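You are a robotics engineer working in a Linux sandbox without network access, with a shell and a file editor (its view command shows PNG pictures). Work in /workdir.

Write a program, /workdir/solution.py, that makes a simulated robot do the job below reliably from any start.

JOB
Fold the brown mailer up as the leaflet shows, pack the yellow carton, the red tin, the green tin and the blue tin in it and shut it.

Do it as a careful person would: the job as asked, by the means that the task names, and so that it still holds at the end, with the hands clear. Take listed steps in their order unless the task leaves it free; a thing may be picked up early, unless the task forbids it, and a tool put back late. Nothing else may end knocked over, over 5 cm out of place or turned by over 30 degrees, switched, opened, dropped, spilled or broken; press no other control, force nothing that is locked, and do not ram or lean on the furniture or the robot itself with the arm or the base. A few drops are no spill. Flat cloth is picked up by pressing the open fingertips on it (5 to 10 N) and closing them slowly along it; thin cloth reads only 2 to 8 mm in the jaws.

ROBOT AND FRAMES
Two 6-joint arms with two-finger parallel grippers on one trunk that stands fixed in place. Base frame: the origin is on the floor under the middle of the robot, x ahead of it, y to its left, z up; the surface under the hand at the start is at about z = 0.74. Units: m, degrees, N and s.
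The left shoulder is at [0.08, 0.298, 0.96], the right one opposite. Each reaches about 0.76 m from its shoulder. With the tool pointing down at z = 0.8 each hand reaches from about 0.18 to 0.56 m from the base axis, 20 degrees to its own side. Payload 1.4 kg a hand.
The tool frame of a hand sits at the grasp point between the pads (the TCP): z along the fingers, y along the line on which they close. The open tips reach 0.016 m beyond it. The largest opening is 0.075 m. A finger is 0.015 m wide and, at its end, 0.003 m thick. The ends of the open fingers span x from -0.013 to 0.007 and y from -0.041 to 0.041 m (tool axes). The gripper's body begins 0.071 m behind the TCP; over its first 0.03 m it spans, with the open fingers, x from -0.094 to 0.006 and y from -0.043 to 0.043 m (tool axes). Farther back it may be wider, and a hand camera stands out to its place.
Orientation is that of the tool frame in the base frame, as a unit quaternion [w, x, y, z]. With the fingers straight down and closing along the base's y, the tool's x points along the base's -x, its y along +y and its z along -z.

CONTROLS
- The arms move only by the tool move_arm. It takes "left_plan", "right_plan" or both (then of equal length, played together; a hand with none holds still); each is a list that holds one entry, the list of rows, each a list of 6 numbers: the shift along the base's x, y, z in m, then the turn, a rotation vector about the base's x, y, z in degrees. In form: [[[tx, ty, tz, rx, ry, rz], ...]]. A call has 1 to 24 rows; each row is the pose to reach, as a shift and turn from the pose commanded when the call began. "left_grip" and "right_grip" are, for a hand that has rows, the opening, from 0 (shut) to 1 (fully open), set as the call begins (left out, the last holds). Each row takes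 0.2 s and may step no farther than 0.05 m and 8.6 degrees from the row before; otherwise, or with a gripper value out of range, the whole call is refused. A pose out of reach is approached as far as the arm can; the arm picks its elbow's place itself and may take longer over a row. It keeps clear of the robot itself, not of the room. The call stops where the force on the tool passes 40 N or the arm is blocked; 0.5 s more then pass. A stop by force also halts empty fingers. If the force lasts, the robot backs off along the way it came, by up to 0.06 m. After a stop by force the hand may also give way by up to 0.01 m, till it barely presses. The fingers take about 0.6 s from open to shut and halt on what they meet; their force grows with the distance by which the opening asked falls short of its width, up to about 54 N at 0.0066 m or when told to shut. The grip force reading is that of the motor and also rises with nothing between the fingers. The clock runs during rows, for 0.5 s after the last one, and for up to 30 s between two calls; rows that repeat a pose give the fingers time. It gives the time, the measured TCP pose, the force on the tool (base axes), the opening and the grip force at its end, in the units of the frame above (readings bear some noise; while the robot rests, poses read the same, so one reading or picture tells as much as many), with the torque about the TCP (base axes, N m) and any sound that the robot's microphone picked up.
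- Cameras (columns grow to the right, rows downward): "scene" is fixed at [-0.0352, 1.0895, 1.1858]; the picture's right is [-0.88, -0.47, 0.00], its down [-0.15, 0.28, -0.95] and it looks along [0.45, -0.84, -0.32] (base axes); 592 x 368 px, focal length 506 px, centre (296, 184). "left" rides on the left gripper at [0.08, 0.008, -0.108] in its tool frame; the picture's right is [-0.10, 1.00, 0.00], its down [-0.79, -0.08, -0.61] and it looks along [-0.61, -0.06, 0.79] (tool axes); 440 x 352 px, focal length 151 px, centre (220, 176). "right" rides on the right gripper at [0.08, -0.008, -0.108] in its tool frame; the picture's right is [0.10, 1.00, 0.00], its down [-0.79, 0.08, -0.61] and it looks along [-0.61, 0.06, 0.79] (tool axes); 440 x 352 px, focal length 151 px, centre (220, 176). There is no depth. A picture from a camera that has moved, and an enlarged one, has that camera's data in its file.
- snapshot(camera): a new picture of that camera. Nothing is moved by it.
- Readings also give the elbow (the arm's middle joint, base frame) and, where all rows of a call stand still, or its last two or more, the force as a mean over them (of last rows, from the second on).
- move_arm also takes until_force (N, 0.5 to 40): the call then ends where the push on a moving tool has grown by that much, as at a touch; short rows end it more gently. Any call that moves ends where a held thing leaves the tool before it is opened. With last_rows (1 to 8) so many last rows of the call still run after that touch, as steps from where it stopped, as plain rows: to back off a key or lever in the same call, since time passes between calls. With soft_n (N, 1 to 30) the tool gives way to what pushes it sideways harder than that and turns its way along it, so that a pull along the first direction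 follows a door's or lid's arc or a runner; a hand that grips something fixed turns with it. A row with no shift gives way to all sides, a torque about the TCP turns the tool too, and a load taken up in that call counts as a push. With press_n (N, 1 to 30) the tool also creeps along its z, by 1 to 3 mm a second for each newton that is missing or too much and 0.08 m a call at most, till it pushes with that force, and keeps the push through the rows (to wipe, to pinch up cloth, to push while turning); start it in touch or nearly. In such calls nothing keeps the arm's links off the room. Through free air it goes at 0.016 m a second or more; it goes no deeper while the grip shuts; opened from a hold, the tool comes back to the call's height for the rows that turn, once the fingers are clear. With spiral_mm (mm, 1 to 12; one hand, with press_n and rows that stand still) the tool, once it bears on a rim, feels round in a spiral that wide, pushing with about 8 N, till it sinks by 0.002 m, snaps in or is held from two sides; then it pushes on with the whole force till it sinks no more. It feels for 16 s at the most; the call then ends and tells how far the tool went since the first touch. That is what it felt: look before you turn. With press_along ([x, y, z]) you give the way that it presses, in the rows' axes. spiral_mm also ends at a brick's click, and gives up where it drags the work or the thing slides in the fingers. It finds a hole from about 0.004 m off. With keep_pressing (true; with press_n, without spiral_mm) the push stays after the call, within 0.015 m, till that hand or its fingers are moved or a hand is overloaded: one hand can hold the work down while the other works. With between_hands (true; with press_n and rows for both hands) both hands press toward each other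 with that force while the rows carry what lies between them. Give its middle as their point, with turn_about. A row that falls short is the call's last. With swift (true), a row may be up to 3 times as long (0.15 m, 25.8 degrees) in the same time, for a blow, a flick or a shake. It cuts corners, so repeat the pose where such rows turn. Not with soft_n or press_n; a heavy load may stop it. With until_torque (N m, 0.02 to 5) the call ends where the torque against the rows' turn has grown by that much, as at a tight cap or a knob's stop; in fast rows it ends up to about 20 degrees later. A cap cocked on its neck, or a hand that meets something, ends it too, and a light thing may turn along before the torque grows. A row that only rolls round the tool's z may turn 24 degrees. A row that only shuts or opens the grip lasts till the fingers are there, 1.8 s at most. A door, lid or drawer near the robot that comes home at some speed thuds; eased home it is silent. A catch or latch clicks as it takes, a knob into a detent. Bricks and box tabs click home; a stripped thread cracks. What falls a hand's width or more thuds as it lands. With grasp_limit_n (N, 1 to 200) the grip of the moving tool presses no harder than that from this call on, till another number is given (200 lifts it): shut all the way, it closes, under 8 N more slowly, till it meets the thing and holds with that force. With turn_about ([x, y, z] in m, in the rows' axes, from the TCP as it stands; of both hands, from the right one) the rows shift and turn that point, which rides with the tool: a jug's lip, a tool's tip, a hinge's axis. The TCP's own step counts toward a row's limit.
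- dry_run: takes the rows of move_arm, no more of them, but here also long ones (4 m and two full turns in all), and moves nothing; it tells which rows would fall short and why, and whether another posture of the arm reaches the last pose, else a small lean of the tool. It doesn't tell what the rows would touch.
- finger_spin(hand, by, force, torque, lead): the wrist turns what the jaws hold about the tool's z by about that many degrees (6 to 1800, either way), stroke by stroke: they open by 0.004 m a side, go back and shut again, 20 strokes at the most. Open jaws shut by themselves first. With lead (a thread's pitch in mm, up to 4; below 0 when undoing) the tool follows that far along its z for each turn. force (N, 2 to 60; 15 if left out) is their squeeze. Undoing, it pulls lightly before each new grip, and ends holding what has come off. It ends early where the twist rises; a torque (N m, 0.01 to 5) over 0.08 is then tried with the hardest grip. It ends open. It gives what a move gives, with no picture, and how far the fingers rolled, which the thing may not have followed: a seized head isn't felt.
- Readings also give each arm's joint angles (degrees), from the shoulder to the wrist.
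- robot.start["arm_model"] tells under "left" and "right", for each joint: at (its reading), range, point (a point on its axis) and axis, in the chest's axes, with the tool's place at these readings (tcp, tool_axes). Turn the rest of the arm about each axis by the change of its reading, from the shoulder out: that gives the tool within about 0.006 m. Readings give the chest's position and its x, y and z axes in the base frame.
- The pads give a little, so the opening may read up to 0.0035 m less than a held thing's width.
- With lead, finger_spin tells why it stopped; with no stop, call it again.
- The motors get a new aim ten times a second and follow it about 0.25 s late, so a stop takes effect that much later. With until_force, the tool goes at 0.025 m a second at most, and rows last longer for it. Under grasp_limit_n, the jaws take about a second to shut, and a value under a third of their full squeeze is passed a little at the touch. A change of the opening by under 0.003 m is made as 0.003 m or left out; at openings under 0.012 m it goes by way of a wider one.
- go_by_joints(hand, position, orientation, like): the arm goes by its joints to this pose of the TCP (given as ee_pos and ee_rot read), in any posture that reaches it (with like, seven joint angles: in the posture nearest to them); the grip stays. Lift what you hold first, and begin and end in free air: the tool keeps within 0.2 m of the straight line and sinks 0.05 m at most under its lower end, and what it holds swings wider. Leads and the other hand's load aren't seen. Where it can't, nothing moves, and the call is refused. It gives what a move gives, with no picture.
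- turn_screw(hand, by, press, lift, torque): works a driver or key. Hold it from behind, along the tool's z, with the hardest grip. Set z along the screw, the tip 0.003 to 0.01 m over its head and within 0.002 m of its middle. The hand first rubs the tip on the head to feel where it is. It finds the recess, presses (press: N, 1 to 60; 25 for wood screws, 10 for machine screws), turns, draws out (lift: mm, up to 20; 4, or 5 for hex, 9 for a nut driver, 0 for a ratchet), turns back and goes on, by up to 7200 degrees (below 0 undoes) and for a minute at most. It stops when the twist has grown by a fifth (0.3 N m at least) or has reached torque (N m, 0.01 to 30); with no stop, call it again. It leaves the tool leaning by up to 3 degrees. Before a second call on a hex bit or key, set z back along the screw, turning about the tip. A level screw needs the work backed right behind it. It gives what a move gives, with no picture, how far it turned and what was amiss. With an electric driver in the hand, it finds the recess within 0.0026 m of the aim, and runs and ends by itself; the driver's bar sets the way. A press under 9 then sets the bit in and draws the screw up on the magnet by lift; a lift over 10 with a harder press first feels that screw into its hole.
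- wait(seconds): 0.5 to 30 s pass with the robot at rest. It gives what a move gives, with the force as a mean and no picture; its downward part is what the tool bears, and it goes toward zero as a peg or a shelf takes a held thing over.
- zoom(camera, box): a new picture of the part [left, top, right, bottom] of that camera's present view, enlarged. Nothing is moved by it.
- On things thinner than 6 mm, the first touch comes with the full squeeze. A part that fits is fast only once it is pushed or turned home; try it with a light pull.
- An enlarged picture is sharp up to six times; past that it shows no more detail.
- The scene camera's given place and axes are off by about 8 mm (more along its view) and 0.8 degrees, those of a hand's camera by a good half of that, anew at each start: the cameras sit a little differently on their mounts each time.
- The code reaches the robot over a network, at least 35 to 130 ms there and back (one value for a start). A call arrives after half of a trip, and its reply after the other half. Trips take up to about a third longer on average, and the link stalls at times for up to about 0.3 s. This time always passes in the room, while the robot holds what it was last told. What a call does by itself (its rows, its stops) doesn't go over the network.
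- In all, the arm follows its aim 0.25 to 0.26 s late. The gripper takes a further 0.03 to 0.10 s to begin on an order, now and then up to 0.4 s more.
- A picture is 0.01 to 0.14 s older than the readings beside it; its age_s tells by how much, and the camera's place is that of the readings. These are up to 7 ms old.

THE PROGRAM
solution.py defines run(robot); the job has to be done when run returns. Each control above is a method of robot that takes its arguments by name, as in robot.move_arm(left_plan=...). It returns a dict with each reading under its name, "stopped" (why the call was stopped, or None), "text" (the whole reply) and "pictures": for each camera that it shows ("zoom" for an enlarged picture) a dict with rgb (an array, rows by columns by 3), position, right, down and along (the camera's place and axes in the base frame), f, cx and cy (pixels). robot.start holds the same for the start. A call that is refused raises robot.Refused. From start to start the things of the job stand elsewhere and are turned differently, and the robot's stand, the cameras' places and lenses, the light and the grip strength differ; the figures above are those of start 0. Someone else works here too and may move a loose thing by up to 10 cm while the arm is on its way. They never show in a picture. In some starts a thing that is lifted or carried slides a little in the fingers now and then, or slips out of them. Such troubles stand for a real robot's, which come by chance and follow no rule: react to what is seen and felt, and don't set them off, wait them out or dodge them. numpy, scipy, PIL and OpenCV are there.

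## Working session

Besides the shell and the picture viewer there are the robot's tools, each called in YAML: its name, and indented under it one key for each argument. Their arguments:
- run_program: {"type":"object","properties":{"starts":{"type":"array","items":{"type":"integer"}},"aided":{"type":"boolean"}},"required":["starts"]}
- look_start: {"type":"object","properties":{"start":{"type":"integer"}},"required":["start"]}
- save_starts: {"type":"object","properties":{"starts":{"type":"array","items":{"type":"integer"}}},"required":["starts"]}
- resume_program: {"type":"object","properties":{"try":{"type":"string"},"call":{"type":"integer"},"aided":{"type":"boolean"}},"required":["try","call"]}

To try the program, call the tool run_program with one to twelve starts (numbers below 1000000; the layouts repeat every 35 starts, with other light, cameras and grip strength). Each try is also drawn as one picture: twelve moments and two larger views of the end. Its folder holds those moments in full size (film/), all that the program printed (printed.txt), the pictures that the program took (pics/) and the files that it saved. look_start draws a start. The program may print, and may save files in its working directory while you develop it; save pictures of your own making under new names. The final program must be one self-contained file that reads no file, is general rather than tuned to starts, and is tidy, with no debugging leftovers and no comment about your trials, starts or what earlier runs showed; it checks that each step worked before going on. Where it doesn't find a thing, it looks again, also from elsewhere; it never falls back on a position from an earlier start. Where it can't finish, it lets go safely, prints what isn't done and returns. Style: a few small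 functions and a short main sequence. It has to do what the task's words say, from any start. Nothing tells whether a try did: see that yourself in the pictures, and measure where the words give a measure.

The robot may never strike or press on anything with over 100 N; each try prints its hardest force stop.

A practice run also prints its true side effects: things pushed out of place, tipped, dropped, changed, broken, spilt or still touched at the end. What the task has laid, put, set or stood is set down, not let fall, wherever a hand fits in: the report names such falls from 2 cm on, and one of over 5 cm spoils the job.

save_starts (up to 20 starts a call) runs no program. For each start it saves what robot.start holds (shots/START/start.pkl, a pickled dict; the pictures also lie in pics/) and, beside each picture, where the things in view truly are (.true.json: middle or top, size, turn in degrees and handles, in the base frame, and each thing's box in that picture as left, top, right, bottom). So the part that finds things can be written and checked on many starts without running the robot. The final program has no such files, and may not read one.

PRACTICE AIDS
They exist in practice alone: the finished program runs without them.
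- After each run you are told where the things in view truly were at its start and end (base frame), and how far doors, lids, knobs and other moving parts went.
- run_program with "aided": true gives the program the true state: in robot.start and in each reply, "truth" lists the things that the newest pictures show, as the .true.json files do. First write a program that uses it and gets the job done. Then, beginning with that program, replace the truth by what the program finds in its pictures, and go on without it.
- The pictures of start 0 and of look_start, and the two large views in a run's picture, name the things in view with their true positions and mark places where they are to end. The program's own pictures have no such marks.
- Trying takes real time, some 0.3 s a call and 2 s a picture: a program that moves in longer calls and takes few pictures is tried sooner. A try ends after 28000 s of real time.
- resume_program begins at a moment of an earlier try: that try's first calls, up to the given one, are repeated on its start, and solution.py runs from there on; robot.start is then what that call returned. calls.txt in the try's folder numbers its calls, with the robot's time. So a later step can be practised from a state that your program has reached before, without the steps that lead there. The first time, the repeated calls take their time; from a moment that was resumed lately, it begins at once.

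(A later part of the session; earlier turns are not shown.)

```bash
cd /workdir && cat src/40_arm.py
```

```text
# ---------------------------------------------------------------- one arm: its true pose and the room it takes

TIP, TIP_HALF = np.array([-0.001, 0, 0.016]), np.array([0.008, 0.003, 0])
FULL_GAP = 0.075
SOFTNESS = np.array([0.12, 0.14, 0.22, 2.6, 2.8, 2.5])  # degrees that a joint gives way for each N m
MOST_LEAD = np.array([0.7, 0.8, 1.0, 4.5, 4.5, 3.0])


def finger_balls():
    """Balls (x, y, z, radius) that fill one finger, with its pad on y = 0."""
    balls = []
    for up, thick, wide in [(2, 4, 13), (6, 4, 17), (10, 4, 20), (15, 5, 25), (20, 5, 29), (26, 6, 34), (33, 8, 40),
                            (42, 12, 48), (53, 17, 60), (68, 22, 95)]:
        count = int(np.ceil((wide - thick) / max(thick, 5))) + 1
        balls += [(x, max(thick / 2 - 1, 0), 16 - up, thick / 2) for x in np.linspace(6 - thick / 2, 6 - wide + thick / 2, count)]
    return np.array(balls) / 1000


FINGER = finger_balls()
HAND = np.array([(x, y, -76, 14) for x in (-8, -32, -56, -80) for y in (-26, 0, 26)]
                + [(-44, 0, z, 31) for z in (-105, -135, -165)] + [(-80, 0, -100, 16), (90, 0, -120, 22)]
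                + [(x, 0, -120, 11) for x in (0, 20, 40, 60)]) / 1000


def hand_balls(gap):
    finger = FINGER + [0, gap / 2, 0, 0]
    return np.vstack([finger, finger * [1, -1, 1, 1], HAND])


class Arm:
    """The motors' readings of an arm, and the corrections that turn them into its true pose."""

    def __init__(self, name, start):
        self.name, self.side = name, SIDE[name]
        self.read(start)
        self.slacken()
        self.command = self.reading
        self.mount = inv(self.reading) @ stated_pose(start['pictures'][name])
        self.eye = self.mount
        self.errors = np.zeros(18)
        self.nudge = np.zeros(6)
        self.load = np.zeros((0, 4))

    def slacken(self):
        """Aim at where the arm is, with no push."""
        self.goal, self.lead, self.push, self.push_at = self.q, np.zeros(6), np.zeros(3), TIP

    def read(self, reply):
        w, x, y, z = reply[self.name + '_ee_rot']
        self.reading = pose(reply[self.name + '_ee_pos'], Rotation.from_quat([x, y, z, w]).as_matrix())
        self.q = inverse(self.side, self.reading)
        self.gap = reply[self.name + '_finger_gap']
        self.force = np.array(reply[self.name + '_wrist_force'])
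        self.torque = np.array(reply[self.name + '_wrist_torque'])

    def ends(self, errors):
        """Corrections at the shoulder and at the hand."""
        shoulder = pose([0.06, 0.3 * self.side, 0.96])
        return shoulder @ small(errors[6:12]) @ inv(shoulder), small(errors[12:]) @ self.mount @ inv(self.eye)

    def tool_at(self, q, errors=None):
        errors = self.errors if errors is None else errors
        base, hand = self.ends(errors)
        return pose(self.nudge[:3]) @ base @ forward(self.side, q + errors[:6])[0] @ hand

    def joints_for(self, tools):
        base, hand = self.ends(self.errors)
        return inverse(self.side, inv(base) @ pose(-self.nudge[:3]) @ tools @ inv(hand)) - self.errors[:6]

    @property
    def tool(self):
        return self.tool_at(self.q)

    @property
    def aim(self):
        return self.tool_at(self.goal)

    @property
    def tip(self):
        return apply(self.tool, TIP)

    @property
    def camera(self):
        return self.tool @ self.eye

    def commands(self, q):
        """Poses to ask for, so that the soft joints stand at q while the hand exerts its push."""
        points = forward(self.side, q[:, None] + np.eye(7, 6) * 0.01)[0] @ np.r_[self.push_at, 1]
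        torques = (points[:, :6, :3] - points[:, 6:, :3]) @ self.push / np.radians(0.01)
        return forward(self.side, q + self.lead + SOFTNESS * torques)[0]

    def balls(self, q, gap=None):
        """Centres and radii of balls that fill the hand and the arm at joint angles q."""
        tools, joints = self.tool_at(q), forward(self.side, q + self.errors[:6])[1]
        hand = np.vstack([hand_balls(self.gap if gap is None else gap), self.load])
        centres = [hand[:, :3] @ np.swapaxes(tools[..., :3, :3], -1, -2) + tools[..., None, :3, 3]]
        radii = [hand[:, 3]]
        for i, (count, radius) in enumerate([(4, 0.042), (7, 0.037), (2, 0.035)]):
            share = np.linspace(0 if i else 0.3, 1, count, endpoint=False)[:, None]
            centres.append(joints[..., i, None, :] * (1 - share) + joints[..., i + 1, None, :] * share)
            radii.append([radius] * count)
        motor = unit(np.cross(joints[..., 3, :] - joints[..., 2, :], arm_plane(self.side, q[..., 0])[1]))
        centres.append((joints[..., 3, :] + 0.052 * motor)[..., None, :])
        return np.concatenate(centres, -2), np.concatenate(radii + [[0.038]])


def box_distance(points, low, high):
    return np.linalg.norm(np.maximum(np.maximum(np.array(low) - points, points - np.array(high)), 0), axis=-1)


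def ball_gaps(first, second):
    """Least gap between each posture's balls and a second, fixed set of balls."""
    (centres, radii), (others, sizes) = first, second
    square = dot(centres, centres)[..., None] + dot(others, others) - 2 * centres @ others.T
    return (np.sqrt(np.maximum(square, 0)) - sizes - radii[:, None]).min((-1, -2))


def coarse(balls):
    """The same balls without most of the small ones in the fingers."""
    centres, radii = balls
    keep = (radii > 0.005) | (np.arange(len(radii)) % 4 == 0)
    return centres[..., keep, :], np.maximum(radii[keep], 0.006)
```

```bash
cd /workdir && cat src/70_strokes.py src/75_goods.py
```

```text
# ---------------------------------------------------------------- planning strokes

def touch(R, point, normal, tip=TIP):
    """Tool poses that lay the fingertips on a surface at this point; the normal points to the fingers' side."""
    return pose(point + (np.abs(normal @ R) @ TIP_HALF)[..., None] * normal - R @ tip, R)


def choices(*families):
    """Every mix of some families of values, with its cost; a family maps values to costs."""
    for mix in itertools.product(*[family.items() for family in families]):
        yield *[value for value, _ in mix], sum(cost for _, cost in mix)


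def near(best, step, count, cost):
    """A family of values round the best one, which cost more with each step."""
    return {best + i * step: abs(i) * cost for i in range(-count, count + 1)}


class Stroke:
    """A way of one tool, with the shape that the mailer has at each of its poses."""

    def __init__(self, arm, tools, shapes, gaps, score):
        self.arm, self.tools, self.shapes, self.gaps, self.score = arm, tools, shapes, gaps, score

    def balls(self):
        balls = [coarse(self.arm.balls(q, gap)) for q, gap in zip(self.arm.joints_for(self.tools), self.gaps)]
        return [np.concatenate(part) for part in zip(*balls)]


def rank(cell, arm, ways, shapes, gap=0, touched=(), ignored=(), beside=None, count=1, depth=0.03):
    """The best of these ways (pairs of cost and poses): within reach, with room all round, and cheap.

    The last `depth` of the fingers may meet the touched panels. beside holds balls to keep clear of.
    """
    cost, tools = (np.array(column) for column in zip(*ways))
    joints, gap = arm.joints_for(tools), np.broadcast_to(gap, len(shapes))
    reach = joint_room(joints).min(1) - np.maximum(np.abs(np.diff(joints, axis=1)).max((1, 2), initial=0) - 90, 0)
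    cost = cost + np.maximum(15 - reach, 0) * 0.5
    order, strokes = [i for i in np.argsort(cost, kind='stable') if reach[i] > 3], []
    others = [name for name in PANELS if name not in touched and name not in ignored]
    for first in range(0, len(order), 40):
        keep = np.array(order[first:first + 40])
        if len(strokes) >= count and strokes[count - 1].score > 12 - cost[keep[0]]:
            break
        room = np.full(len(keep), 0.012)
        for step in np.argsort(np.arange(len(shapes)) % 3, kind='stable'):
            centres, radii = balls = arm.balls(joints[keep, step], gap[step])
            back = np.r_[np.tile(TIP[2] - FINGER[:, 2], 2), np.ones(len(radii) - 2 * len(FINGER))]
            gaps = [cell.fixed_gaps(balls), (centres[..., 2] - TABLE - radii)[:, back > 0.03].min(1) * 2,
                    (shapes[step].clearance(centres[:, back > depth], touched) - radii[back > depth]).min(1),
                    (shapes[step].clearance(centres, others) - radii).min(1)]
            if beside is not None:
                gaps.append((ball_gaps(coarse(balls), beside) - 0.014) / 2)
            room = np.min([room] + gaps, 0)
            keep, room = keep[room > 0], room[room > 0]
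            if not len(keep):
                break
        strokes += [Stroke(arm, tools[i], shapes, gap, left * 1000 - cost[i]) for i, left in zip(keep, room)]
        strokes.sort(key=lambda stroke: -stroke.score)
    return strokes[:count]


def best(strokes, what):
    if not strokes:
        raise Failed(f'no way to {what}')
    return max(strokes, key=lambda stroke: stroke.score)


def flat_panels(shapes):
    return [name for name in PANELS if all(shape.frames[name][2, 2] > 0.995 for shape in shapes)]


def hold_ways(cell, arm, strokes, spots):
    """Ways for a hand to hold the base down at one of these spots (with their costs) through the strokes, and to leave."""
    shapes = [shape for stroke in strokes for shape in stroke.shapes[::-1][::3]]
    place, beside = shapes[0].place, [np.concatenate(part) for part in zip(*[stroke.balls() for stroke in strokes])]
    turns = [(leaning(lean, toward, spin), lean / 5) for lean in (0, 15, 28, 40, 50, 58) for spin in range(0, 360, 30)
             for toward in (range(0, 360, 30) if lean else [0])]
    R, costs = place[:3, :3] @ np.array([turn for turn, _ in turns]), np.array([cost for _, cost in turns])
    back = pose(-np.r_[np.zeros(len(shapes)), 0.04, 0.08][:, None] * Z)
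    ways = [(cost, tool @ back) for (u, v), extra in spots.items()
            for cost, tool in zip(costs + extra, touch(R, apply(place, [u, v, CARD]), Z))]
    return rank(cell, arm, ways, shapes + shapes[:1] * 2, touched=flat_panels(shapes), beside=beside, depth=0.02)


def with_hold(cell, strokes, spots, what, steps=None):
    """The best pair of one of these strokes and a hold by the other hand, for all of it or its first steps."""
    pairs = []
    for stroke in sorted(strokes, key=lambda stroke: -stroke.score):
        if pairs and stroke.score + 6 < max(pair[0] for pair in pairs):
            break
        held = Stroke(stroke.arm, stroke.tools[:steps], stroke.shapes[:steps], stroke.gaps[:steps], 0)
        pairs += [(stroke.score + hold.score, stroke, hold) for hold in hold_ways(cell, cell.other(stroke.arm), [held], spots)]
    if not pairs:
        raise Failed(f'no way to {what}')
    return max(pairs, key=lambda pair: pair[0])[1:]


# ---------------------------------------------------------------- plain moves on the mailer

def approach(cell, arm, tool, grip=0, way=Z):
    """Come to just short of a pose along the given way."""
    cell.travel(arm, moved(tool, 0.03 * way), grip)
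    cell.follow(arm, [moved(tool, 0.008 * way)], rest=1)
    cell.settle(arm)


def press_down(cell, arm, tool, force, at=TIP):
    """From just above, press the fingertips down at this pose. Returns how much higher they rest."""
    arm.push_at = at
    for share in (0.35, 1):
        arm.push = -share * force * Z
        cell.follow(arm, [tool], pace=0.004, rest=1)
    higher = apply(arm.tool, at)[2] - apply(tool, at)[2]
    if abs(higher) > 0.0015:
        cell.follow(arm, [moved(tool, higher * Z)], rest=1)
    return higher


def hold_down(cell, hold, force=22):
    approach(cell, hold.arm, hold.tools[0])
    press_down(cell, hold.arm, hold.tools[0], force)


def let_go(cell, arm, way=0.025 * Z):
    arm.slacken()
    cell.follow(arm, [arm.aim, moved(arm.aim, way)], pace=0.015)


def drag(cell, goal):
    """Slide the blank to a place with one fingertip pressed on each side panel."""
    start, shapes = cell.mailer.place, [Mailer(blend(cell.mailer.place, goal, t), cell.mailer.angles) for t in np.linspace(0, 1, 7)]
    strokes = {}
    for arm in cell.arms.values():
        ways = [(cost, [shape.place @ touch(leaning(lean, toward, spin), np.array([u, v * arm.side, CARD]), Z) for shape in shapes])
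                for u, v, lean, toward, spin, cost in choices(near(0, 0.04, 1, 2), near(0.135, 0.06, 1, 2), {0: 0, 15: 3},
                                                              near(0, 90, 2, 0), near(0, 30, 5, 0))]
        beside = next(iter(strokes.values())).balls() if strokes else None
        strokes[arm] = best(rank(cell, arm, ways, shapes, touched=flat_panels(shapes), beside=beside, depth=0.02), 'slide the blank')
    cell.park(cell.arms['right'])
    for arm, stroke in strokes.items():
        approach(cell, arm, stroke.tools[0])
    for arm, stroke in strokes.items():
        stroke.tools = moved(stroke.tools, press_down(cell, arm, stroke.tools[0], 9) * Z)
    for steps in ([1, 2], [3, 4], [5, 6], [6]):
        for arm, stroke in strokes.items():
            arm.push = -9 * Z + 3 * unit(apply(stroke.tools[-1], TIP) - apply(stroke.tools[0], TIP))
        cell.follow_both({arm: stroke.tools[steps] for arm, stroke in strokes.items()})
        for arm in strokes:
            print(arm.name, cell.make_up(arm, [1, 1, 0, 1, 1, 1]) * 1000, arm.force)
    for arm in strokes:
        arm.slacken()
    cell.follow_both({arm: [arm.aim, moved(arm.aim, 0.03 * Z)] for arm in strokes}, pace=0.015)
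    cell.mailer = shapes[-1]


# ---------------------------------------------------------------- moving the goods

PAD = np.array([-0.001, 0, 0.008])


def grasps(item):
    """Costs and poses of the tool on an item, in the item's axes."""
    spins = near(0, 15, 12, 0) if item.round else {0: 0, 180: 0}
    for spin, pitch, roll, cost in choices(spins, near(0, 12, 3, 2), near(0, 8, 2, 5)):
        R = rot(Z, spin) @ rot(X, roll) @ rot(Y, pitch) @ DOWN
        lowest = np.abs(R[2]) @ [TIP_HALF[0], item.size[1] / 2 + 0.009, TIP[2] - PAD[2]]
        yield cost, pose(max(lowest + 0.003, 0.011) * Z - R @ PAD, R)


def opening(item):
    return item.size[1] + 0.018


def plan_move(cell, item, targets):
    """The best stroke that takes an item to one of the targets (pairs of cost and place): over it, on it, over and on the target."""
    holds, strokes = list(grasps(item)), []
    costs, tools = (np.array(column) for column in zip(*holds))
    cell.items.pop(item.name, None)
    for arm in cell.arms.values():
        ways = [(cost, [moved(tool, 0.05 * Z), tool]) for cost, tool in zip(costs, item.place @ tools)]
        for take in rank(cell, arm, ways, [cell.mailer] * 2, FULL_GAP, ignored=flat_panels([cell.mailer]), count=8):
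            hold = inv(item.place) @ take.tools[1]
            ways = [(cost - take.score + 12, [moved(place @ hold, rise * Z) for rise in (0.08, 0.04, 0)]) for cost, place in targets]
            for put in rank(cell, arm, ways, [cell.mailer] * 3, item.size[1] + 0.006, touched=['base'], depth=0.02):
                strokes.append(Stroke(arm, np.concatenate([take.tools, put.tools[::2]]), None, opening(item), put.score))
    cell.items[item.name] = item
    return strokes


def move_item(cell, item, targets):
    stroke = best(plan_move(cell, item, targets), 'move the ' + item.name)
    arm, (over, on, above, down) = stroke.arm, stroke.tools
    print('move', item.name, arm.name, stroke.score, xyyaw(down), on[:3, 2])
    cell.travel(arm, over, FULL_GAP)
    cell.make_up(arm)
    seen, miss = find_item(cell.view(arm), item.name)
    print('  seen', miss * 1000, xyyaw(seen.place), xyyaw(item.place))
    cell.items.pop(item.name)
    cell.follow(arm, [moved(on, 0.01 * Z)], pace=0.012, rest=1)
    cell.make_up(arm)
    cell.follow(arm, [on], rest=1)
    cell.follow(arm, [on], grip=0, rest=5, grasp_limit_n=12)
    print('  gap', arm.gap, (arm.tool - on)[:3, 3] * 1000)
    hold = inv(item.place) @ on
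    cell.follow(arm, [over], pace=0.012)
    cell.travel(arm, above)
    cell.make_up(arm)
    cell.follow(arm, [moved(down, 0.012 * Z)], pace=0.012, rest=1)
    cell.make_up(arm)
    cell.follow(arm, [moved(down, -0.001 * Z)], pace=0.005, rest=1)
    cell.follow(arm, [down], grip=item.size[1] + 0.008, rest=2, grasp_limit_n=200)
    cell.follow(arm, [above], pace=0.015)
    cell.items[item.name] = Item(item.name, down @ inv(hold))
```

```bash
cd /workdir && cat src/80_folding.py dev/harness.py
```

```text
# ---------------------------------------------------------------- folding

def pry_ways(cell, arm, name, width, alongs):
    """Ways to pinch a flat panel between its edge and the card behind its crease, and to roll it up."""
    mailer, strokes = cell.mailer, []
    out, axis = mailer.way(name, PANELS[name].out), mailer.way(name, PANELS[name].axis)
    for roll in (50, 42, 36, 30):
        rolls, ways = np.linspace(-1.5, roll, 5), []
        for along, lean, sign, cost in choices(alongs, near(0, 8, 5, 2), {1: 0, -1: 0}):
            point = mailer.point(name, along, width - 0.069, CARD / 2)
            start = touch(rot(out, lean) @ axes(-Z, np.cross(sign * out, -Z)), point, Z, TIP - sign * 0.0355 * Y)
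            ways.append((cost + (50 - roll) / 2, [turn_about(point, axis, a) @ start for a in rolls]))
        shapes = [mailer.folded({name: max(a, 0) * 1.1}) for a in rolls]
        strokes += rank(cell, arm, ways, shapes, FULL_GAP, list(PANELS), depth=0.02)
    return strokes


def pry_up(cell, name, width, alongs):
    """Give a flat panel a lasting bend, so that a finger fits under it."""
    stroke = best([way for arm in cell.arms.values() for way in pry_ways(cell, arm, name, width, alongs)], 'pry up the ' + name)
    arm, start, roll = stroke.arm, stroke.tools[0], distance(*stroke.tools[[0, -1]])[1]
    out, axis = cell.mailer.way(name, PANELS[name].out), cell.mailer.way(name, PANELS[name].axis)
    inward = -np.sign(start[:3, 1] @ out) * Y
    print('pry', name, arm.name, stroke.score, roll, start[:3, 2])
    cell.park(cell.other(arm))
    approach(cell, arm, start, FULL_GAP)
    press_down(cell, arm, start, 24)
    start, arm.lead, arm.push_at = arm.tool, np.zeros(6), TIP + 0.015 * inward
    cell.follow(arm, [start], rest=1)
    print(arm.force, arm.gap, tips(cell, arm))
    cell.follow(arm, [start], grip=0.05, rest=5, grasp_limit_n=14)
    print(arm.force, arm.gap, tips(cell, arm))
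    start, arm.push_at = arm.tool, TIP + arm.gap / 2 * inward
    tools = [turn_about(apply(start, arm.push_at), axis, a) @ start for a in np.linspace(0, roll, 5)]
    for tool, force in zip(tools[1:], (22, 18, 15, 15)):
        arm.push = -force * Z
        cell.follow(arm, [tool], pace=0.005)
        print(arm.force, arm.gap, tips(cell, arm), tang(cell, name))
    cell.follow(arm, tools[2:3], pace=0.006)
    arm.slacken()
    cell.follow(arm, [arm.aim, moved(arm.aim, 0.002 * Z)], grip=FULL_GAP, rest=2, grasp_limit_n=200)
    let_go(cell, arm, -0.04 * arm.tool[:3, 2])


def lay_on(shape, name, turn, along, out):
    """The pose in which the shut fingers touch a panel's outer face, with their tips as near as may be to this point."""
    normal = -shape.way(name, Z)
    tool = touch(shape.place[:3, :3] @ turn, shape.point(name, along, out, -CARD / 2), normal)
    balls = hand_balls(0)[:2 * len(FINGER)]
    local = apply(inv(shape.frames[name]) @ tool, balls[:, :3])
    return moved(tool, normal * (local[:, 2] + balls[:, 3])[PANELS[name].beyond(local) < 0.001].max(initial=0))


def skim(mailer, turn, u, v):
    """The pose with the fingertips just clear of the table at this place."""
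    return touch(mailer.place[:3, :3] @ turn, apply(mailer.place, [u, v, 0.003]), Z)


def lid_lift_ways(cell, arm):
    """Ways to slip the shut fingers under a wing from the side, up to its root, and to lift the lid by it."""
    mailer, side = cell.mailer, arm.side
    shapes = [mailer.folded({'back': bend, 'lid': 0.15 * bend}) for bend in (0, 0, 0, 15, 35, 60, 88)]
    ways = []
    for lean, turned, cost in choices(near(55, 5, 1, 2), near(0, 12, 2, 1.5)):
        turn = leaning(lean, side * (90 + turned), 90 - 90 * side)
        entry = [skim(mailer, turn, 0.195, side * v) for v in (0.156, 0.12, 0.088)]
        ways.append((cost, entry + [moved(entry[2], shape.point('lid', 0, 0.0664) - shapes[0].point('lid', 0, 0.0664))
                                    for shape in shapes[3:]]))
    return rank(cell, arm, ways, shapes, touched=['lid', 'back'], ignored=[arm.name + ' wing'], count=3)


def back_wall_ways(cell, arm):
    """Ways to bring the shut fingers behind the half-raised lid from the side, and to lay it over the base."""
    mailer, side, rest = cell.mailer, arm.side, cell.mailer.angles['back']
    bends = [rest, rest, *np.linspace(rest + 8, 166, 8)]
    shapes = [mailer.folded({'back': bend, 'lid': 5 * (bend > rest), arm.name + ' wing': min(mailer.angles[arm.name + ' wing'], 180 - bend)})
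              for bend in bends]
    ways = []
    for lean, toward, spin, cost in choices(near(52, 6, 1, 0), near(65, 15, 3, 0), near(0, 30, 6, 0)):
        path = [lay_on(shape, 'lid', leaning(np.interp(bend, (90, 166), (lean, 25)), side * toward, spin), side * 0.072, 0.07)
                for shape, bend in zip(shapes, bends)]
        aside = [moved(path[0], mailer.way('lid', [0, side * v, -0.008])) for v in (0.05, 0)]
        ways.append((cost, aside + path[2:]))
    return rank(cell, arm, ways, shapes, touched=['lid', 'back', arm.name + ' wing'], count=3, depth=0.04)


def front_wall_ways(cell, arm):
    """Ways to slip the shut fingers under the front wall's edge, and to carry it up and over."""
    mailer, rest = cell.mailer, cell.mailer.angles['front']
    bends = [rest, rest, *np.linspace(rest + 10, 130, 7), 148, 165]
    shapes = [mailer.folded({'front': bend}) for bend in bends]
    edge = apply(inv(mailer.place), mailer.point('front', 0, 0.0646))[0]
    ways = []
    for along, lean, turned, spin, cost in choices(near(arm.side * 0.045, 0.03, 1, 1), near(52, 6, 2, 2.5), near(0, 12, 3, 1.5),
                                                   {0: 0, 180: 0}):
        turns = [leaning(np.interp(bend, (60, 138), (lean, 35)), 180 + turned, spin) for bend in bends]
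        ways.append((cost, [skim(mailer, turns[0], edge + u, along) for u in (-0.008, min(rest / 2500, 0.012))]
                     + [lay_on(shape, 'front', turn, along, 0.0646 - min(bend / 2000, 0.018))
                        for shape, turn, bend in zip(shapes[2:], turns[2:], bends[2:])]))
    return rank(cell, arm, ways, shapes, touched=['front'], depth=0.075, count=3)


def sweep(cell, stroke, free, dwell=10, most=1, way=Z):
    """Play a stroke whose first poses meet no load, stay at its end while the crease sets, and ease off again."""
    arm, tools = stroke.arm, stroke.tools
    approach(cell, arm, tools[0], way=way)
    cell.follow(arm, tools[:free], pace=0.006)
    for tool in tools[free:]:
        why = cell.shove(arm, [tool], most)
        print('  ', arm.force, arm.lead, cell.other(arm).force, why)
        peek(cell, 'step')
    cell.follow(arm, tools[-1:], rest=1)
    cell.robot.wait(seconds=dwell)
    peek(cell, 'end')
    arm.slacken()


def ear_ways(cell, arm, end):
    """Ways to push an ear round its crease with the shut fingertips, low down and from the side."""
    mailer, name, sign = cell.mailer, f'{arm.name} {end} ear', -1 if end == 'front' else 1
    rest = mailer.angles[name]
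    bends = [rest, rest, *np.linspace(rest + 20, 140, 6)]
    shapes, ways = [mailer.folded({name: bend}) for bend in bends], []
    for lean, first, last, spin, cost in choices(near(46, 8, 2, 0.7), near(58, 13, 2, 0.7), near(105, 15, 1, 1), near(0, 30, 6, 0)):
        turns = [leaning(lean, arm.side * (90 - sign * (90 - toward)), spin + arm.side * sign * (first - toward) * 0.7)
                 for toward in np.interp(bends, (0, 140), (first, last))]
        path = [lay_on(shape, name, turn, -sign * 0.008, 0.04) for shape, turn in zip(shapes, turns)]
        ways.append((cost, [moved(path[0], mailer.way(name, -0.008 * Z))] + path[1:]))
    return rank(cell, arm, ways, shapes, touched=[name], count=3, depth=0.04)


def side_shape(mailer, side, outer, rolled):
    """The mailer with a side wall raised and its inner wall rolled over."""
    ears = {f'{side} {end} ear': max(mailer.angles[f'{side} {end} ear'], min(outer, 90)) for end in ('front', 'back')}
    top = np.interp(rolled, (20, 60, 125, 180), (0, 12, 14, 60))
    return mailer.folded({side + ' outer': outer, side + ' top': top, side + ' inner': rolled - top} | ears)


def side_wall_ways(cell, arm):
    """Ways to slip the shut fingers under an inner wall, raise the side, open them astride it and roll it over."""
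    mailer, side, name = cell.mailer, arm.side, arm.name + ' inner'
    rest = mailer.angles[name]
    outer = [0, 0, 10, 24, 43, 64, 78, 85, 85, 85, 86, 87, 88, 89, 90]
    rolled = [rest, rest, 30, 42, 46, 47, 54, 68, 88, 106, 122, 138, 152, 164, 174]
    leans = [54, 54, 54, 52, 46, 40, 34, 30, 30, 26, 20, 14, 8, 3, 0]
    gaps = np.array([0, 0, 0, 0, 18, 38, 58, 75, 75, 0, 0, 0, 0, 0, 0]) / 1000
    shapes = [side_shape(mailer, arm.name, *angles) for angles in zip(outer, rolled)]
    points = np.array([apply(inv(mailer.place), shape.point(name, 0, 0.051, -CARD / 2 - 0.002)) for shape in shapes])
    gaps[9:] = (np.array([114, 111, 109, 108, 107, 106]) / 1000 - side * points[9:, 1]) / cosd(np.array(leans[9:]))
    edge = abs(apply(inv(mailer.place), mailer.point(name, 0, 0.0633))[1])
    ways = []
    for along, pitch, cost in choices(near(0, 0.01, 3, 1.5), {0: 0, 7: 1, 14: 2, 21: 3.5, 28: 5}):
        turns = [rot(Y, -pitch * (1 - lean / 54)) @ leaning(lean, side * 90, 90 - 90 * side) for lean in leans]
        path = [skim(mailer, turns[0], along, side * (edge + v)) for v in (0.008, -0.009)]
        path += [lay_on(shape, name, turn, along, 0.051) for shape, turn in zip(shapes[2:4], turns[2:4])]
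        path += [mailer.place @ pose(point + along * X - turn @ (TIP - side * gap / 2 * Y), turn)
                 for point, turn, gap in zip(points[4:], turns[4:], gaps[4:])]
        ways.append((cost, path))
    return rank(cell, arm, ways, shapes, gaps, [name], depth=0.075, count=3,
                ignored=[f'{arm.name} {part}' for part in ('outer', 'top', 'front ear', 'back ear')])


import pickle, time, traceback, os
np.set_printoptions(precision=1, suppress=True, linewidth=200)
LOG = []
TRUE_NAMES = {'front wall': 'front', 'back wall': 'back', 'lid': 'lid'}
for _s in SIDE:
    TRUE_NAMES.update({_s + ' front ear': _s + ' front ear', _s + ' back ear': _s + ' back ear', _s + ' lid wing': _s + ' wing',
                       _s + ' outer wall': _s + ' outer', _s + ' wall top': _s + ' top', _s + ' inner wall': _s + ' inner'})
def short(n): return ''.join(w[0] for w in n.split()).upper() if ' ' in n else n
def true_angles(truth):
    return {TRUE_NAMES.get(t['name'][13:], 'tuck'): t['now'] for t in truth or [] if 'now' in t}
def xyyaw(T): return np.array([T[0, 3] * 1000, T[1, 3] * 1000, angle(T[1, 0], T[0, 0])])
def fmt(a, least=1.5): return ' '.join(f'{short(k)}={v:.0f}' for k, v in a.items() if abs(v) > least)
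class Spy:
    def __init__(self, robot):
        self._r, self.start, self.Refused, self.n, self.cell, self.truth = robot, robot.start, robot.Refused, 0, None, None
    def __getattr__(self, name):
        def call(**kw):
            r = getattr(self._r, name)(**kw); self.n += 1
            if r.get('pictures'): self.truth = r.get('truth')
            c = self.cell
            for line in r['text'].split('\n'):
                if any(w in line for w in ('click', 'thud', 'crack', 'sound', 'heard')): print('   SOUND', self.n, line)
            e = dict(n=self.n, name=name, kw=kw, r=dict(r))
            if c is not None and r.get('pictures') and c.mailer is not None:
                e['tools'] = {h: a.tool for h, a in c.arms.items()}; e['cams'] = {h: a.camera for h, a in c.arms.items()}; e['cams']['scene'] = c.scene.camera
                e['mailer'] = (c.mailer.place, dict(c.mailer.angles)); e['q'] = {h: a.q for h, a in c.arms.items()}
            LOG.append(e)
            return r
        return call
def state_of(cell):
    return dict(arms={h: dict(a.__dict__) for h, a in cell.arms.items()}, n=cell.robot.n, mailer=(cell.mailer.place, cell.mailer.angles),
                scene=dict(cell.scene.__dict__), items={k: dict(v.__dict__) for k, v in cell.items.items()},
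                rest={k: v for k, v in cell.__dict__.items() if k not in ('robot', 'arms', 'scene', 'mailer', 'items', 'sightings')})
def mark(cell, name):
    pickle.dump(state_of(cell), open(f'state_{name}.pkl', 'wb')); print(f'== {name}: call {cell.robot.n}')
def restore(spy, path):
    s = pickle.load(open(path, 'rb')); cell = Cell.__new__(Cell); cell.__dict__.update(s['rest']); cell.robot = spy; spy.n = s['n']
    def make(cls, d):
        o = cls.__new__(cls); o.__dict__.update(d); return o
    cell.arms = {h: make(Arm, d) for h, d in s['arms'].items()}; cell.scene = make(View, s['scene']); cell.mailer = Mailer(*s['mailer'])
    cell.items = {k: make(Item, d) for k, d in s['items'].items()}; spy.cell = cell
    for a in cell.arms.values():
        if not hasattr(a,'goal'): a.slacken()
    return cell
def scene_zoom(cell, p=None, width=0.42):
    s = cell.scene; p = cell.mailer.place[:3, 3] + [0, 0, 0.04] if p is None else p
    u, v = s.project(p); w = s.f * width / apply(inv(s.camera), p)[2] / 2; h = w * 368 / 592
    u = np.clip(u, w, 592 - w); v = np.clip(v, h, 368 - h)
    return View(cell.robot.zoom(camera='scene', box=[int(u - w), int(v - h), int(u + w), int(v + h)])['pictures']['zoom'], s.camera, (0.3, 0.03))
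def true_place(truth):
    m = [t for t in truth or [] if t['name'] == 'brown mailer']
    return (np.array([m[0]['centre'][0] * 1000, m[0]['centre'][1] * 1000, (m[0]['yaw'] + 270) % 360 - 180, m[0]['centre'][2] * 1000, m[0]['tilt']])) if m else None
def peek(cell, tag, p=None, width=0.42):
    v = scene_zoom(cell, p, width); t = cell.robot.truth
    print(f'[{cell.robot.n}] {tag}: {true_place(t)} {fmt(true_angles(t))}')
    return v
def run(robot):
    spy = Spy(robot)
    try:
        experiment(spy)
    except Exception:
        print(traceback.format_exc(limit=-3))
    finally:
        pickle.dump(LOG, open('log.pkl', 'wb'))
def pick(cell, arm, paths, gap=0):
    """paths: dict name -> list of tool poses; choose by room."""
    best=None
    other=cell.other(arm)
    for k,p in paths.items():
        q=arm.joints_for(np.array(p)); b=arm.balls(q,gap)
        s=min(joint_room(q).min()/400, cell.fixed_gaps(b).min(), ball_gaps(coarse(b),coarse(other.balls(other.q))).min(),0.04)
        if best is None or s>best[0]+1e-4: best=(s,k,p)
    print('   pick',arm.name,best[1],f'{best[0]*1000:.0f}')
    return best[2]
def at(p,R,tip=TIP): return pose(np.asarray(p)-R@tip,R)
def up(T,d): return pose([0,0,d])@T
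def patched(spy):
    cell = restore(spy,'/workdir/runs/008_start14/state_cal.pkl')
    for a in cell.arms.values(): a.eye=pose([0.0026,0,-0.0029])@a.eye
    return cell
def true_mailer(cell):
    p=true_place(cell.robot.truth)
    return p
def tang(cell,name,c=None,w=0.2):
    scene_zoom(cell,c,w); return true_angles(cell.robot.truth).get(name)
def resync(cell,bias=np.array([-4,-1,-0.5])):
    p=true_place(cell.robot.truth)[:3]+bias; cell.mailer=Mailer(on_table(p[0]/1000,p[1]/1000,p[2]),cell.mailer.angles)
def sync(cell,p=None):
    scene_zoom(cell,p); cell.mailer=cell.mailer.folded(true_angles(cell.robot.truth)); resync(cell)
def pinch_pose(shape,name,along,radius,slant,sign):
    out,axis=shape.way(name,PANELS[name].out),shape.way(name,PANELS[name].axis)
    z=-out*cosd(slant)+axis*sind(slant); y=sign*shape.way(name,Z)
    R=np.stack([np.cross(y,z),y,z],-1)
    return pose(shape.point(name,along,radius)-R@TIP,R)
def true_items(cell):
    v=cell.robot.snapshot(camera='scene')
    for t in v['truth']:
        if t['name'] in GOODS: cell.items[t['name']]=Item(t['name'],on_table(t['centre'][0]-0.004,t['centre'][1]-0.001,t['yaw']))
def spots(us,vs,c=100): return {(u,v):abs(u-us[0])*c+abs(v-vs[0])*c for u in us for v in vs}
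def vlook(cell,loose=None,slide=(15,5),scene=True,tag='look'):
    views=[cell.view(a) for a in cell.arms.values()]+([scene_zoom(cell,width=0.6)] if scene else [])
    M=fit_mailer(views,cell.mailer,loose,slide); t=cell.robot.truth
    print(f'[{cell.robot.n}] {tag}: seen {xyyaw(M.place)} {fmt(M.angles)} agree {M.agree} | true {true_place(t)} {fmt(true_angles(t))}')
    cell.mailer=M
def tsync(cell):
    cell.mailer=cell.mailer.folded(true_angles(cell.robot.truth))
def tips(cell,arm):
    T=inv(cell.mailer.place)@arm.tool
    return np.array([apply(T,TIP+s*arm.gap/2*Y)*1000 for s in (1,-1)]).ravel()
def all_true(cell):
    """Angles from all newest pictures."""
    t={}
    for e in LOG[-6:]:
        if e['r'].get('pictures'): t.update(true_angles(e['r'].get('truth')))
    return t
def tlook(cell,guess={},scene=True):
    cell.mailer=cell.mailer.folded(guess)
    vlook(cell,{k:4 for k,v in cell.mailer.angles.items() if abs(v)>3},scene=scene)
    t=all_true(cell); print('      all true:',fmt(t)); cell.mailer=cell.mailer.folded({k:v for k,v in t.items()})
```

```bash
cd /workdir && cat src/50_cell.py src/60_calibrate.py
```

```text
# ---------------------------------------------------------------- both arms in the room

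class Cell:
    """The robot and what it knows of the table."""

    def __init__(self, robot):
        self.robot = robot
        self.arms = {name: Arm(name, robot.start) for name in SIDE}
        self.scene = View(robot.start['pictures']['scene'], doubt=(8, 0.8))
        self.mailer, self.leaflet, self.items = None, None, {}
        self.random = np.random.default_rng(0)

    def other(self, arm):
        return self.arms[OTHER[arm.name]]

    def fixed_gaps(self, balls):
        """Least gap of each posture to the robot's plate and post, the leaflet and the things on the table."""
        centres, radii = balls
        gaps = np.minimum(box_distance(centres, (-0.08, -0.44, 0.8), (0.16, 0.44, 0.86)),
                          box_distance(centres, (-0.08, -0.03, 0.8), (-0.01, 0.03, 2))) - 0.02
        if self.leaflet is not None:
            x, y, z = np.moveaxis(apply(inv(self.leaflet), centres), -1, 0)
            face = (z * LEAFLET_LEAN - x * LEAFLET_HEIGHT) / np.hypot(LEAFLET_LEAN, LEAFLET_HEIGHT)
            gaps = np.minimum(gaps, np.max([face, -y, y - LEAFLET_WIDTH, z - LEAFLET_HEIGHT], 0) - 0.005)
        for item in self.items.values():
            gaps = np.minimum(gaps, item.distance(centres))
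        return (gaps - radii).min(-1)

    def gaps(self, arm, q, gap=None):
        """Least gap of each posture to anything, the table, the mailer and the other arm included."""
        centres, radii = balls = arm.balls(q, gap)
        other = self.other(arm)
        gaps = np.minimum(centres[..., 2] - TABLE, self.mailer.clearance(centres)) - radii
        return np.min([gaps.min(-1), self.fixed_gaps(balls), ball_gaps(coarse(balls), coarse(other.balls(other.q))) - 0.01], 0)

    def play(self, postures, grip=None, **options):
        """Send each arm's postures as rows. Returns why the arms stopped early, or None."""
        arms = list(postures)
        rows = np.stack([arm.commands(postures[arm]) for arm in arms], 1)
        steps = in_steps([[arm.command for arm in arms], *rows], 0.048, 8.3)
        if grip is not None:
            options |= {arm.name + '_grip': min(grip / FULL_GAP, 1) for arm in arms}
        for part in np.split(steps, range(24, len(steps), 24)):
            plans = {arm.name + '_plan': [[offset(arm.command, row).tolist() for row in part[:, i]]] for i, arm in enumerate(arms)}
            reply = self.robot.move_arm(**plans, **options)
            self.note(reply)
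            short = [arm for arm in self.arms.values() if reply['stopped'] or f'{arm.name} hand out of reach' in reply['text']]
            for arm, last in zip(arms, part[-1]):
                arm.command, arm.goal = last, postures[arm][-1]
            for arm in short:
                arm.command = arm.reading
                arm.slacken()
            if short:
                print('stopped:', reply['stopped'] or [line for line in reply['text'].split('\n') if 'out of reach' in line])
                return reply['stopped'] or 'out of reach'
        return None

    def note(self, reply):
        for arm in self.arms.values():
            arm.read(reply)

    def follow_both(self, ways, pace=0.008, rest=0, **options):
        """Move tools through true poses on straight lines, by pace a row."""
        rows = in_steps([[arm.aim for arm in ways], *zip(*ways.values())], pace, min(pace * 800, 7))
        rows = np.concatenate([rows] + [rows[-1:]] * rest)
        return self.play({arm: arm.joints_for(rows[:, i]) for i, arm in enumerate(ways)}, **options)

    def follow(self, arm, tools, **options):
        return self.follow_both({arm: tools}, **options)

    def make_up(self, arm, ways=1, most=1.0):
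        """Lead the soft joints by what they stay behind their aim, in these ways. Returns how far that is (m)."""
        miss = offset(arm.tool, arm.aim) * ways
        arm.lead = arm.lead + arm.joints_for(shifted(arm.tool, miss)) - arm.q
        arm.lead = arm.lead / max(np.abs(arm.lead / MOST_LEAD).max() / most, 1)
        return np.linalg.norm(miss[:3])

    def settle(self, arm, within=0.001):
        for _ in range(3):
            if distance(arm.aim, arm.tool)[0] < within:
                break
            self.make_up(arm, most=0.6)
            self.follow(arm, [arm.aim], rest=1)

    def shove(self, arm, tools, most=1.0, **options):
        """Follow poses against a springy load. Returns why the arm stopped early, or None."""
        for tool in tools:
            why = self.follow(arm, [tool], **options)
            if why:
                return why
            self.make_up(arm, most=most)
        return None

    def route(self, arm, goal, gap=None, room=0.02):
        """Postures that lead to the goal posture clear of everything, or None."""
        start = arm.q
        near = np.minimum(self.gaps(arm, np.array([start, goal]), gap) - 0.002, room)

        def line(a, b):
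            return np.linspace(a, b, int(np.abs(b - a).max() / 1.5) + 2)

        def free(a, b):
            q = line(a, b)
            need = np.min([near[i] + 0.001 * np.abs(q - end).max(1) for i, end in enumerate((start, goal))], 0)
            return all((self.gaps(arm, q[i::3], gap) >= np.minimum(need[i::3], room)).all() for i in range(min(3, len(q))))

        corners = search_route(start, goal, free, self.random)
        return corners and np.vstack([line(a, b)[1:] for a, b in zip(corners, corners[1:])])

    def travel(self, arm, tool, grip=None, exact=False):
        """Bring the tool to a true pose through free air."""
        goal = arm.joints_for(tool)
        for _ in range(3):
            joints = self.route(arm, goal, None if grip is None else max(grip, arm.gap))
            if joints is None:
                break
            arm.slacken()
            why = self.play({arm: np.vstack([joints[2::3], goal, goal])}, grip)
            if np.max(np.divide(distance(arm.command, arm.reading), (0.008, 2.2))) > 1:
                print('resync', arm.name, distance(arm.command, arm.reading))
                arm.command = arm.reading
            elif not why:
                return self.settle(arm) if exact else None
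        raise Failed(f'the {arm.name} hand finds no free way')

    def park(self, arm):
        self.travel(arm, pose([0.27, 0.36 * arm.side, 0.98], rot(Y, -10) @ DOWN))

    def view(self, arm, box=None, doubt=(1.5, 0.2)):
        if box is None:
            return View(self.robot.snapshot(camera=arm.name)['pictures'][arm.name], arm.camera, doubt)
        return View(self.robot.zoom(camera=arm.name, box=[int(b) for b in box])['pictures']['zoom'], arm.camera, doubt)


def search_route(start, goal, free, random):
    """Corners of a free way between two postures: two random trees grow till they meet."""
    if free(start, goal):
        return [start, goal]
    trees = [[[start]], [[goal]]]
    for turn in range(600):
        grown, facing = trees[turn % 2], trees[1 - turn % 2]
        aim = start + random.random() * (goal - start) + random.normal(0, 1, 6) * [25, 25, 25, 25, 20, 30]
        aim = np.clip(aim - [0, 15, 0, 0, 0, 0], JOINT_RANGE[:, 0] + [5, 5, 35, 5, 20, 5], JOINT_RANGE[:, 1] - 5)
        branch = min(grown, key=lambda way: np.linalg.norm(way[-1] - aim))
        step = branch[-1] + (aim - branch[-1]) * min(1, random.choice([8, 25, 50]) / np.linalg.norm(aim - branch[-1]))
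        if not free(branch[-1], step):
            continue
        grown.append(branch + [step])
        meeting = min(facing, key=lambda way: np.linalg.norm(way[-1] - step))
        if free(step, meeting[-1]):
            corners = (grown[-1] + meeting[::-1])[::1 - 2 * (turn % 2)]
            short = [0]
            while short[-1] < len(corners) - 1:
                short.append(next(j for j in range(len(corners) - 1, short[-1], -1)
                                  if j == short[-1] + 1 or free(corners[short[-1]], corners[j])))
            return [corners[i] for i in short]
    return None


# ---------------------------------------------------------------- learning where the hands truly are

FINGERTIP = np.array([0.005, 0.0394, 0.0155])
ERROR_SIZES = np.array([2, 2, 2, 3, 3, 3, 8, 8, 8, 1, 1, 1, 8, 8, 8, 0.5, 0.5, 0.5])


def calibration_postures(cell, arm, count):
    """Postures, as unlike each other as may be, from which the hand's camera sees much of the flat blank."""
    draw = cell.random.uniform
    tools = np.array([cell.mailer.place @ pose([draw(-0.08, 0.15), draw(-0.08, 0.18) * arm.side, draw(0.1, 0.19)],
                                               rot(Y, draw(-30, 25)) @ rot(X, draw(-45, 15) * arm.side)
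                                               @ rot(Z, draw(-100, 100)) @ DOWN) for _ in range(1500)])
    joints = arm.joints_for(tools)
    local = inv(tools @ arm.eye) @ cell.mailer.place @ np.c_[EDGE_POINT[~EDGE_CREASE], np.ones((~EDGE_CREASE).sum())].T
    seen = ((np.abs(local[:, 0]) < 1.3 * local[:, 2]) & (local[:, 1] > -local[:, 2]) & (local[:, 1] < 0)).mean(1)
    joints = joints[(joint_room(joints) > 8) & (joints[:, 2] > 40) & (seen > 0.4)][:200]
    joints = joints[cell.gaps(arm, joints) > 0.05]
    chosen = [joints[np.linalg.norm(joints - arm.q, axis=1).argmin()]]
    while len(chosen) < count:
        chosen.append(joints[np.linalg.norm((joints[:, None] - chosen) * [2, 1, 1, 1, 1.5, 0.6], axis=2).min(1).argmax()])
    ordered = [chosen.pop(0)]
    while chosen:
        ordered.append(chosen.pop(int(np.abs(np.array(chosen) - ordered[-1]).max(1).argmin())))
    return ordered


def fit_arms(cell, sightings):
    """Fit both arms' errors and the blank's place to sightings (arm, joints, camera pose on the blank)."""
    arms, guess = list(cell.arms.values()), cell.mailer.place

    def place(x):
        return shifted(guess, np.r_[x[:2] / 1000, 0, 0, 0, x[2]])

    def misses(x):
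        errors = dict(zip(arms, x[3:].reshape(2, -1)))
        rows = [offset(arm.tool_at(q, errors[arm]), place(x) @ camera @ inv(arm.eye)) * np.repeat([1000, 7], 3)
                for arm, q, camera in sightings]
        return np.r_[np.ravel(rows), x[:3] / 30, x[3:] / np.tile(ERROR_SIZES, 2)]

    fit = least_squares(misses, np.r_[0, 0, 0, arms[0].errors, arms[1].errors], loss='soft_l1', f_scale=2, max_nfev=12)
    for arm, errors in zip(arms, fit.x[3:].reshape(2, -1)):
        arm.errors = errors
    cell.mailer = Mailer(place(fit.x))
    return np.median(np.abs(fit.fun[:6 * len(sightings)]))


def fingertip_in(view, expected):
    """The pixel of the dark fingertip that points up in the picture near the expected pixel."""
    grey = view.rgb.mean(2)
    finger = (np.abs(view.warmth) < 0.1) & (grey < 130)
    _, labels, stats, _ = cv2.connectedComponentsWithStats(cv2.morphologyEx(finger.astype(np.uint8), cv2.MORPH_OPEN, np.ones((3, 3))))
    bottom = labels[-2][labels[-2] > 0]
    if not len(bottom):
        return None
    rows, columns = np.nonzero(labels == np.bincount(bottom).argmax())
    top, middle = rows.min(), int(columns[rows <= rows.min() + 4].mean())
    if np.hypot(middle - expected[0], top - expected[1]) > 100 or top < 12 or not 20 < middle < grey.shape[1] - 20:
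        return None
    patch = grey[top - 10:top + 12, middle - 16:middle + 17]
    bright, dark = np.median(patch[:5]), np.median(patch[-5:, 14:19])
    if bright < dark + 40:
        return None
    cover = np.clip((bright - patch) / (bright - dark) * 1.6 - 0.3, 0, 1)
    depth = cover.sum(0).max()
    end = cover[len(cover) - int(depth):][:6].sum(0)
    return np.array([middle - 16 + end @ np.arange(len(end)) / end.sum(), top + 11.5 - depth])


def find_fingertips(cell, arm):
    """Correct the camera's place on the hand by where it sees the open fingertips against the card."""
    tips, found = FINGERTIP * [[1, 1, 1], [1, -1, 1]], []
    for tip in tips:
        local = apply(inv(arm.mount), tip)
        u, v = 151 * local[:2] / local[2] + [220, 176]
        view = cell.view(arm, [u - 40, v - 32, u + 40, v + 32])
        view.camera = arm.mount
        pixel = fingertip_in(view, view.project(tip))
        if pixel is None:
            return False
        found.append(unit(view.rays(pixel)))
    aside = [np.eye(3) - np.outer(ray, ray) for ray in found]
    arm.eye = pose(np.linalg.solve(sum(aside), sum(a @ tip for a, tip in zip(aside, tips))), arm.mount[:3, :3])
    return True


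def tips_over_card(cell, arm):
    for tip in FINGERTIP * [[1, 1, 1], [1, -1, 1]]:
        around = apply(arm.tool, tip + 0.012 * np.array([X, -X, Y, -Y]))
        if np.isinf(cell.mailer.hits(arm.camera[:3, 3], around).min(1)).any():
            return False
    return True


def calibrate(cell):
    """Look at the flat blank from many postures, and so learn the errors of both arms and of the scene camera."""
    sightings = []
    for arm in cell.arms.values():
        cell.park(cell.other(arm))
        tips_found = False
        for q in calibration_postures(cell, arm, 9):
            cell.travel(arm, arm.tool_at(q), FULL_GAP)
            view = cell.view(arm, doubt=(15, 4))
            rough = find_blank([view], angle(*cell.mailer.place[[1, 0], 0]) + np.arange(-10, 11, 2))[0]
            if fit_mailer([view], rough, slide=(0.01, 0.01)).agree > 100:
                sightings.append((arm, arm.q, inv(rough.place) @ view.camera))
                scatter = fit_arms(cell, sightings)
            if not tips_found and tips_over_card(cell, arm):
                tips_found = find_fingertips(cell, arm)
        print(arm.name, tips_found, len(sightings), scatter, arm.errors, (arm.eye - arm.mount)[:3, 3] * 1000)
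    fit_mailer([cell.scene], cell.mailer, slide=(0.01, 0.01), reaches=(25, 25, 16, 8, 8, 6, 4, 3, 3))
    cell.sightings = sightings
```

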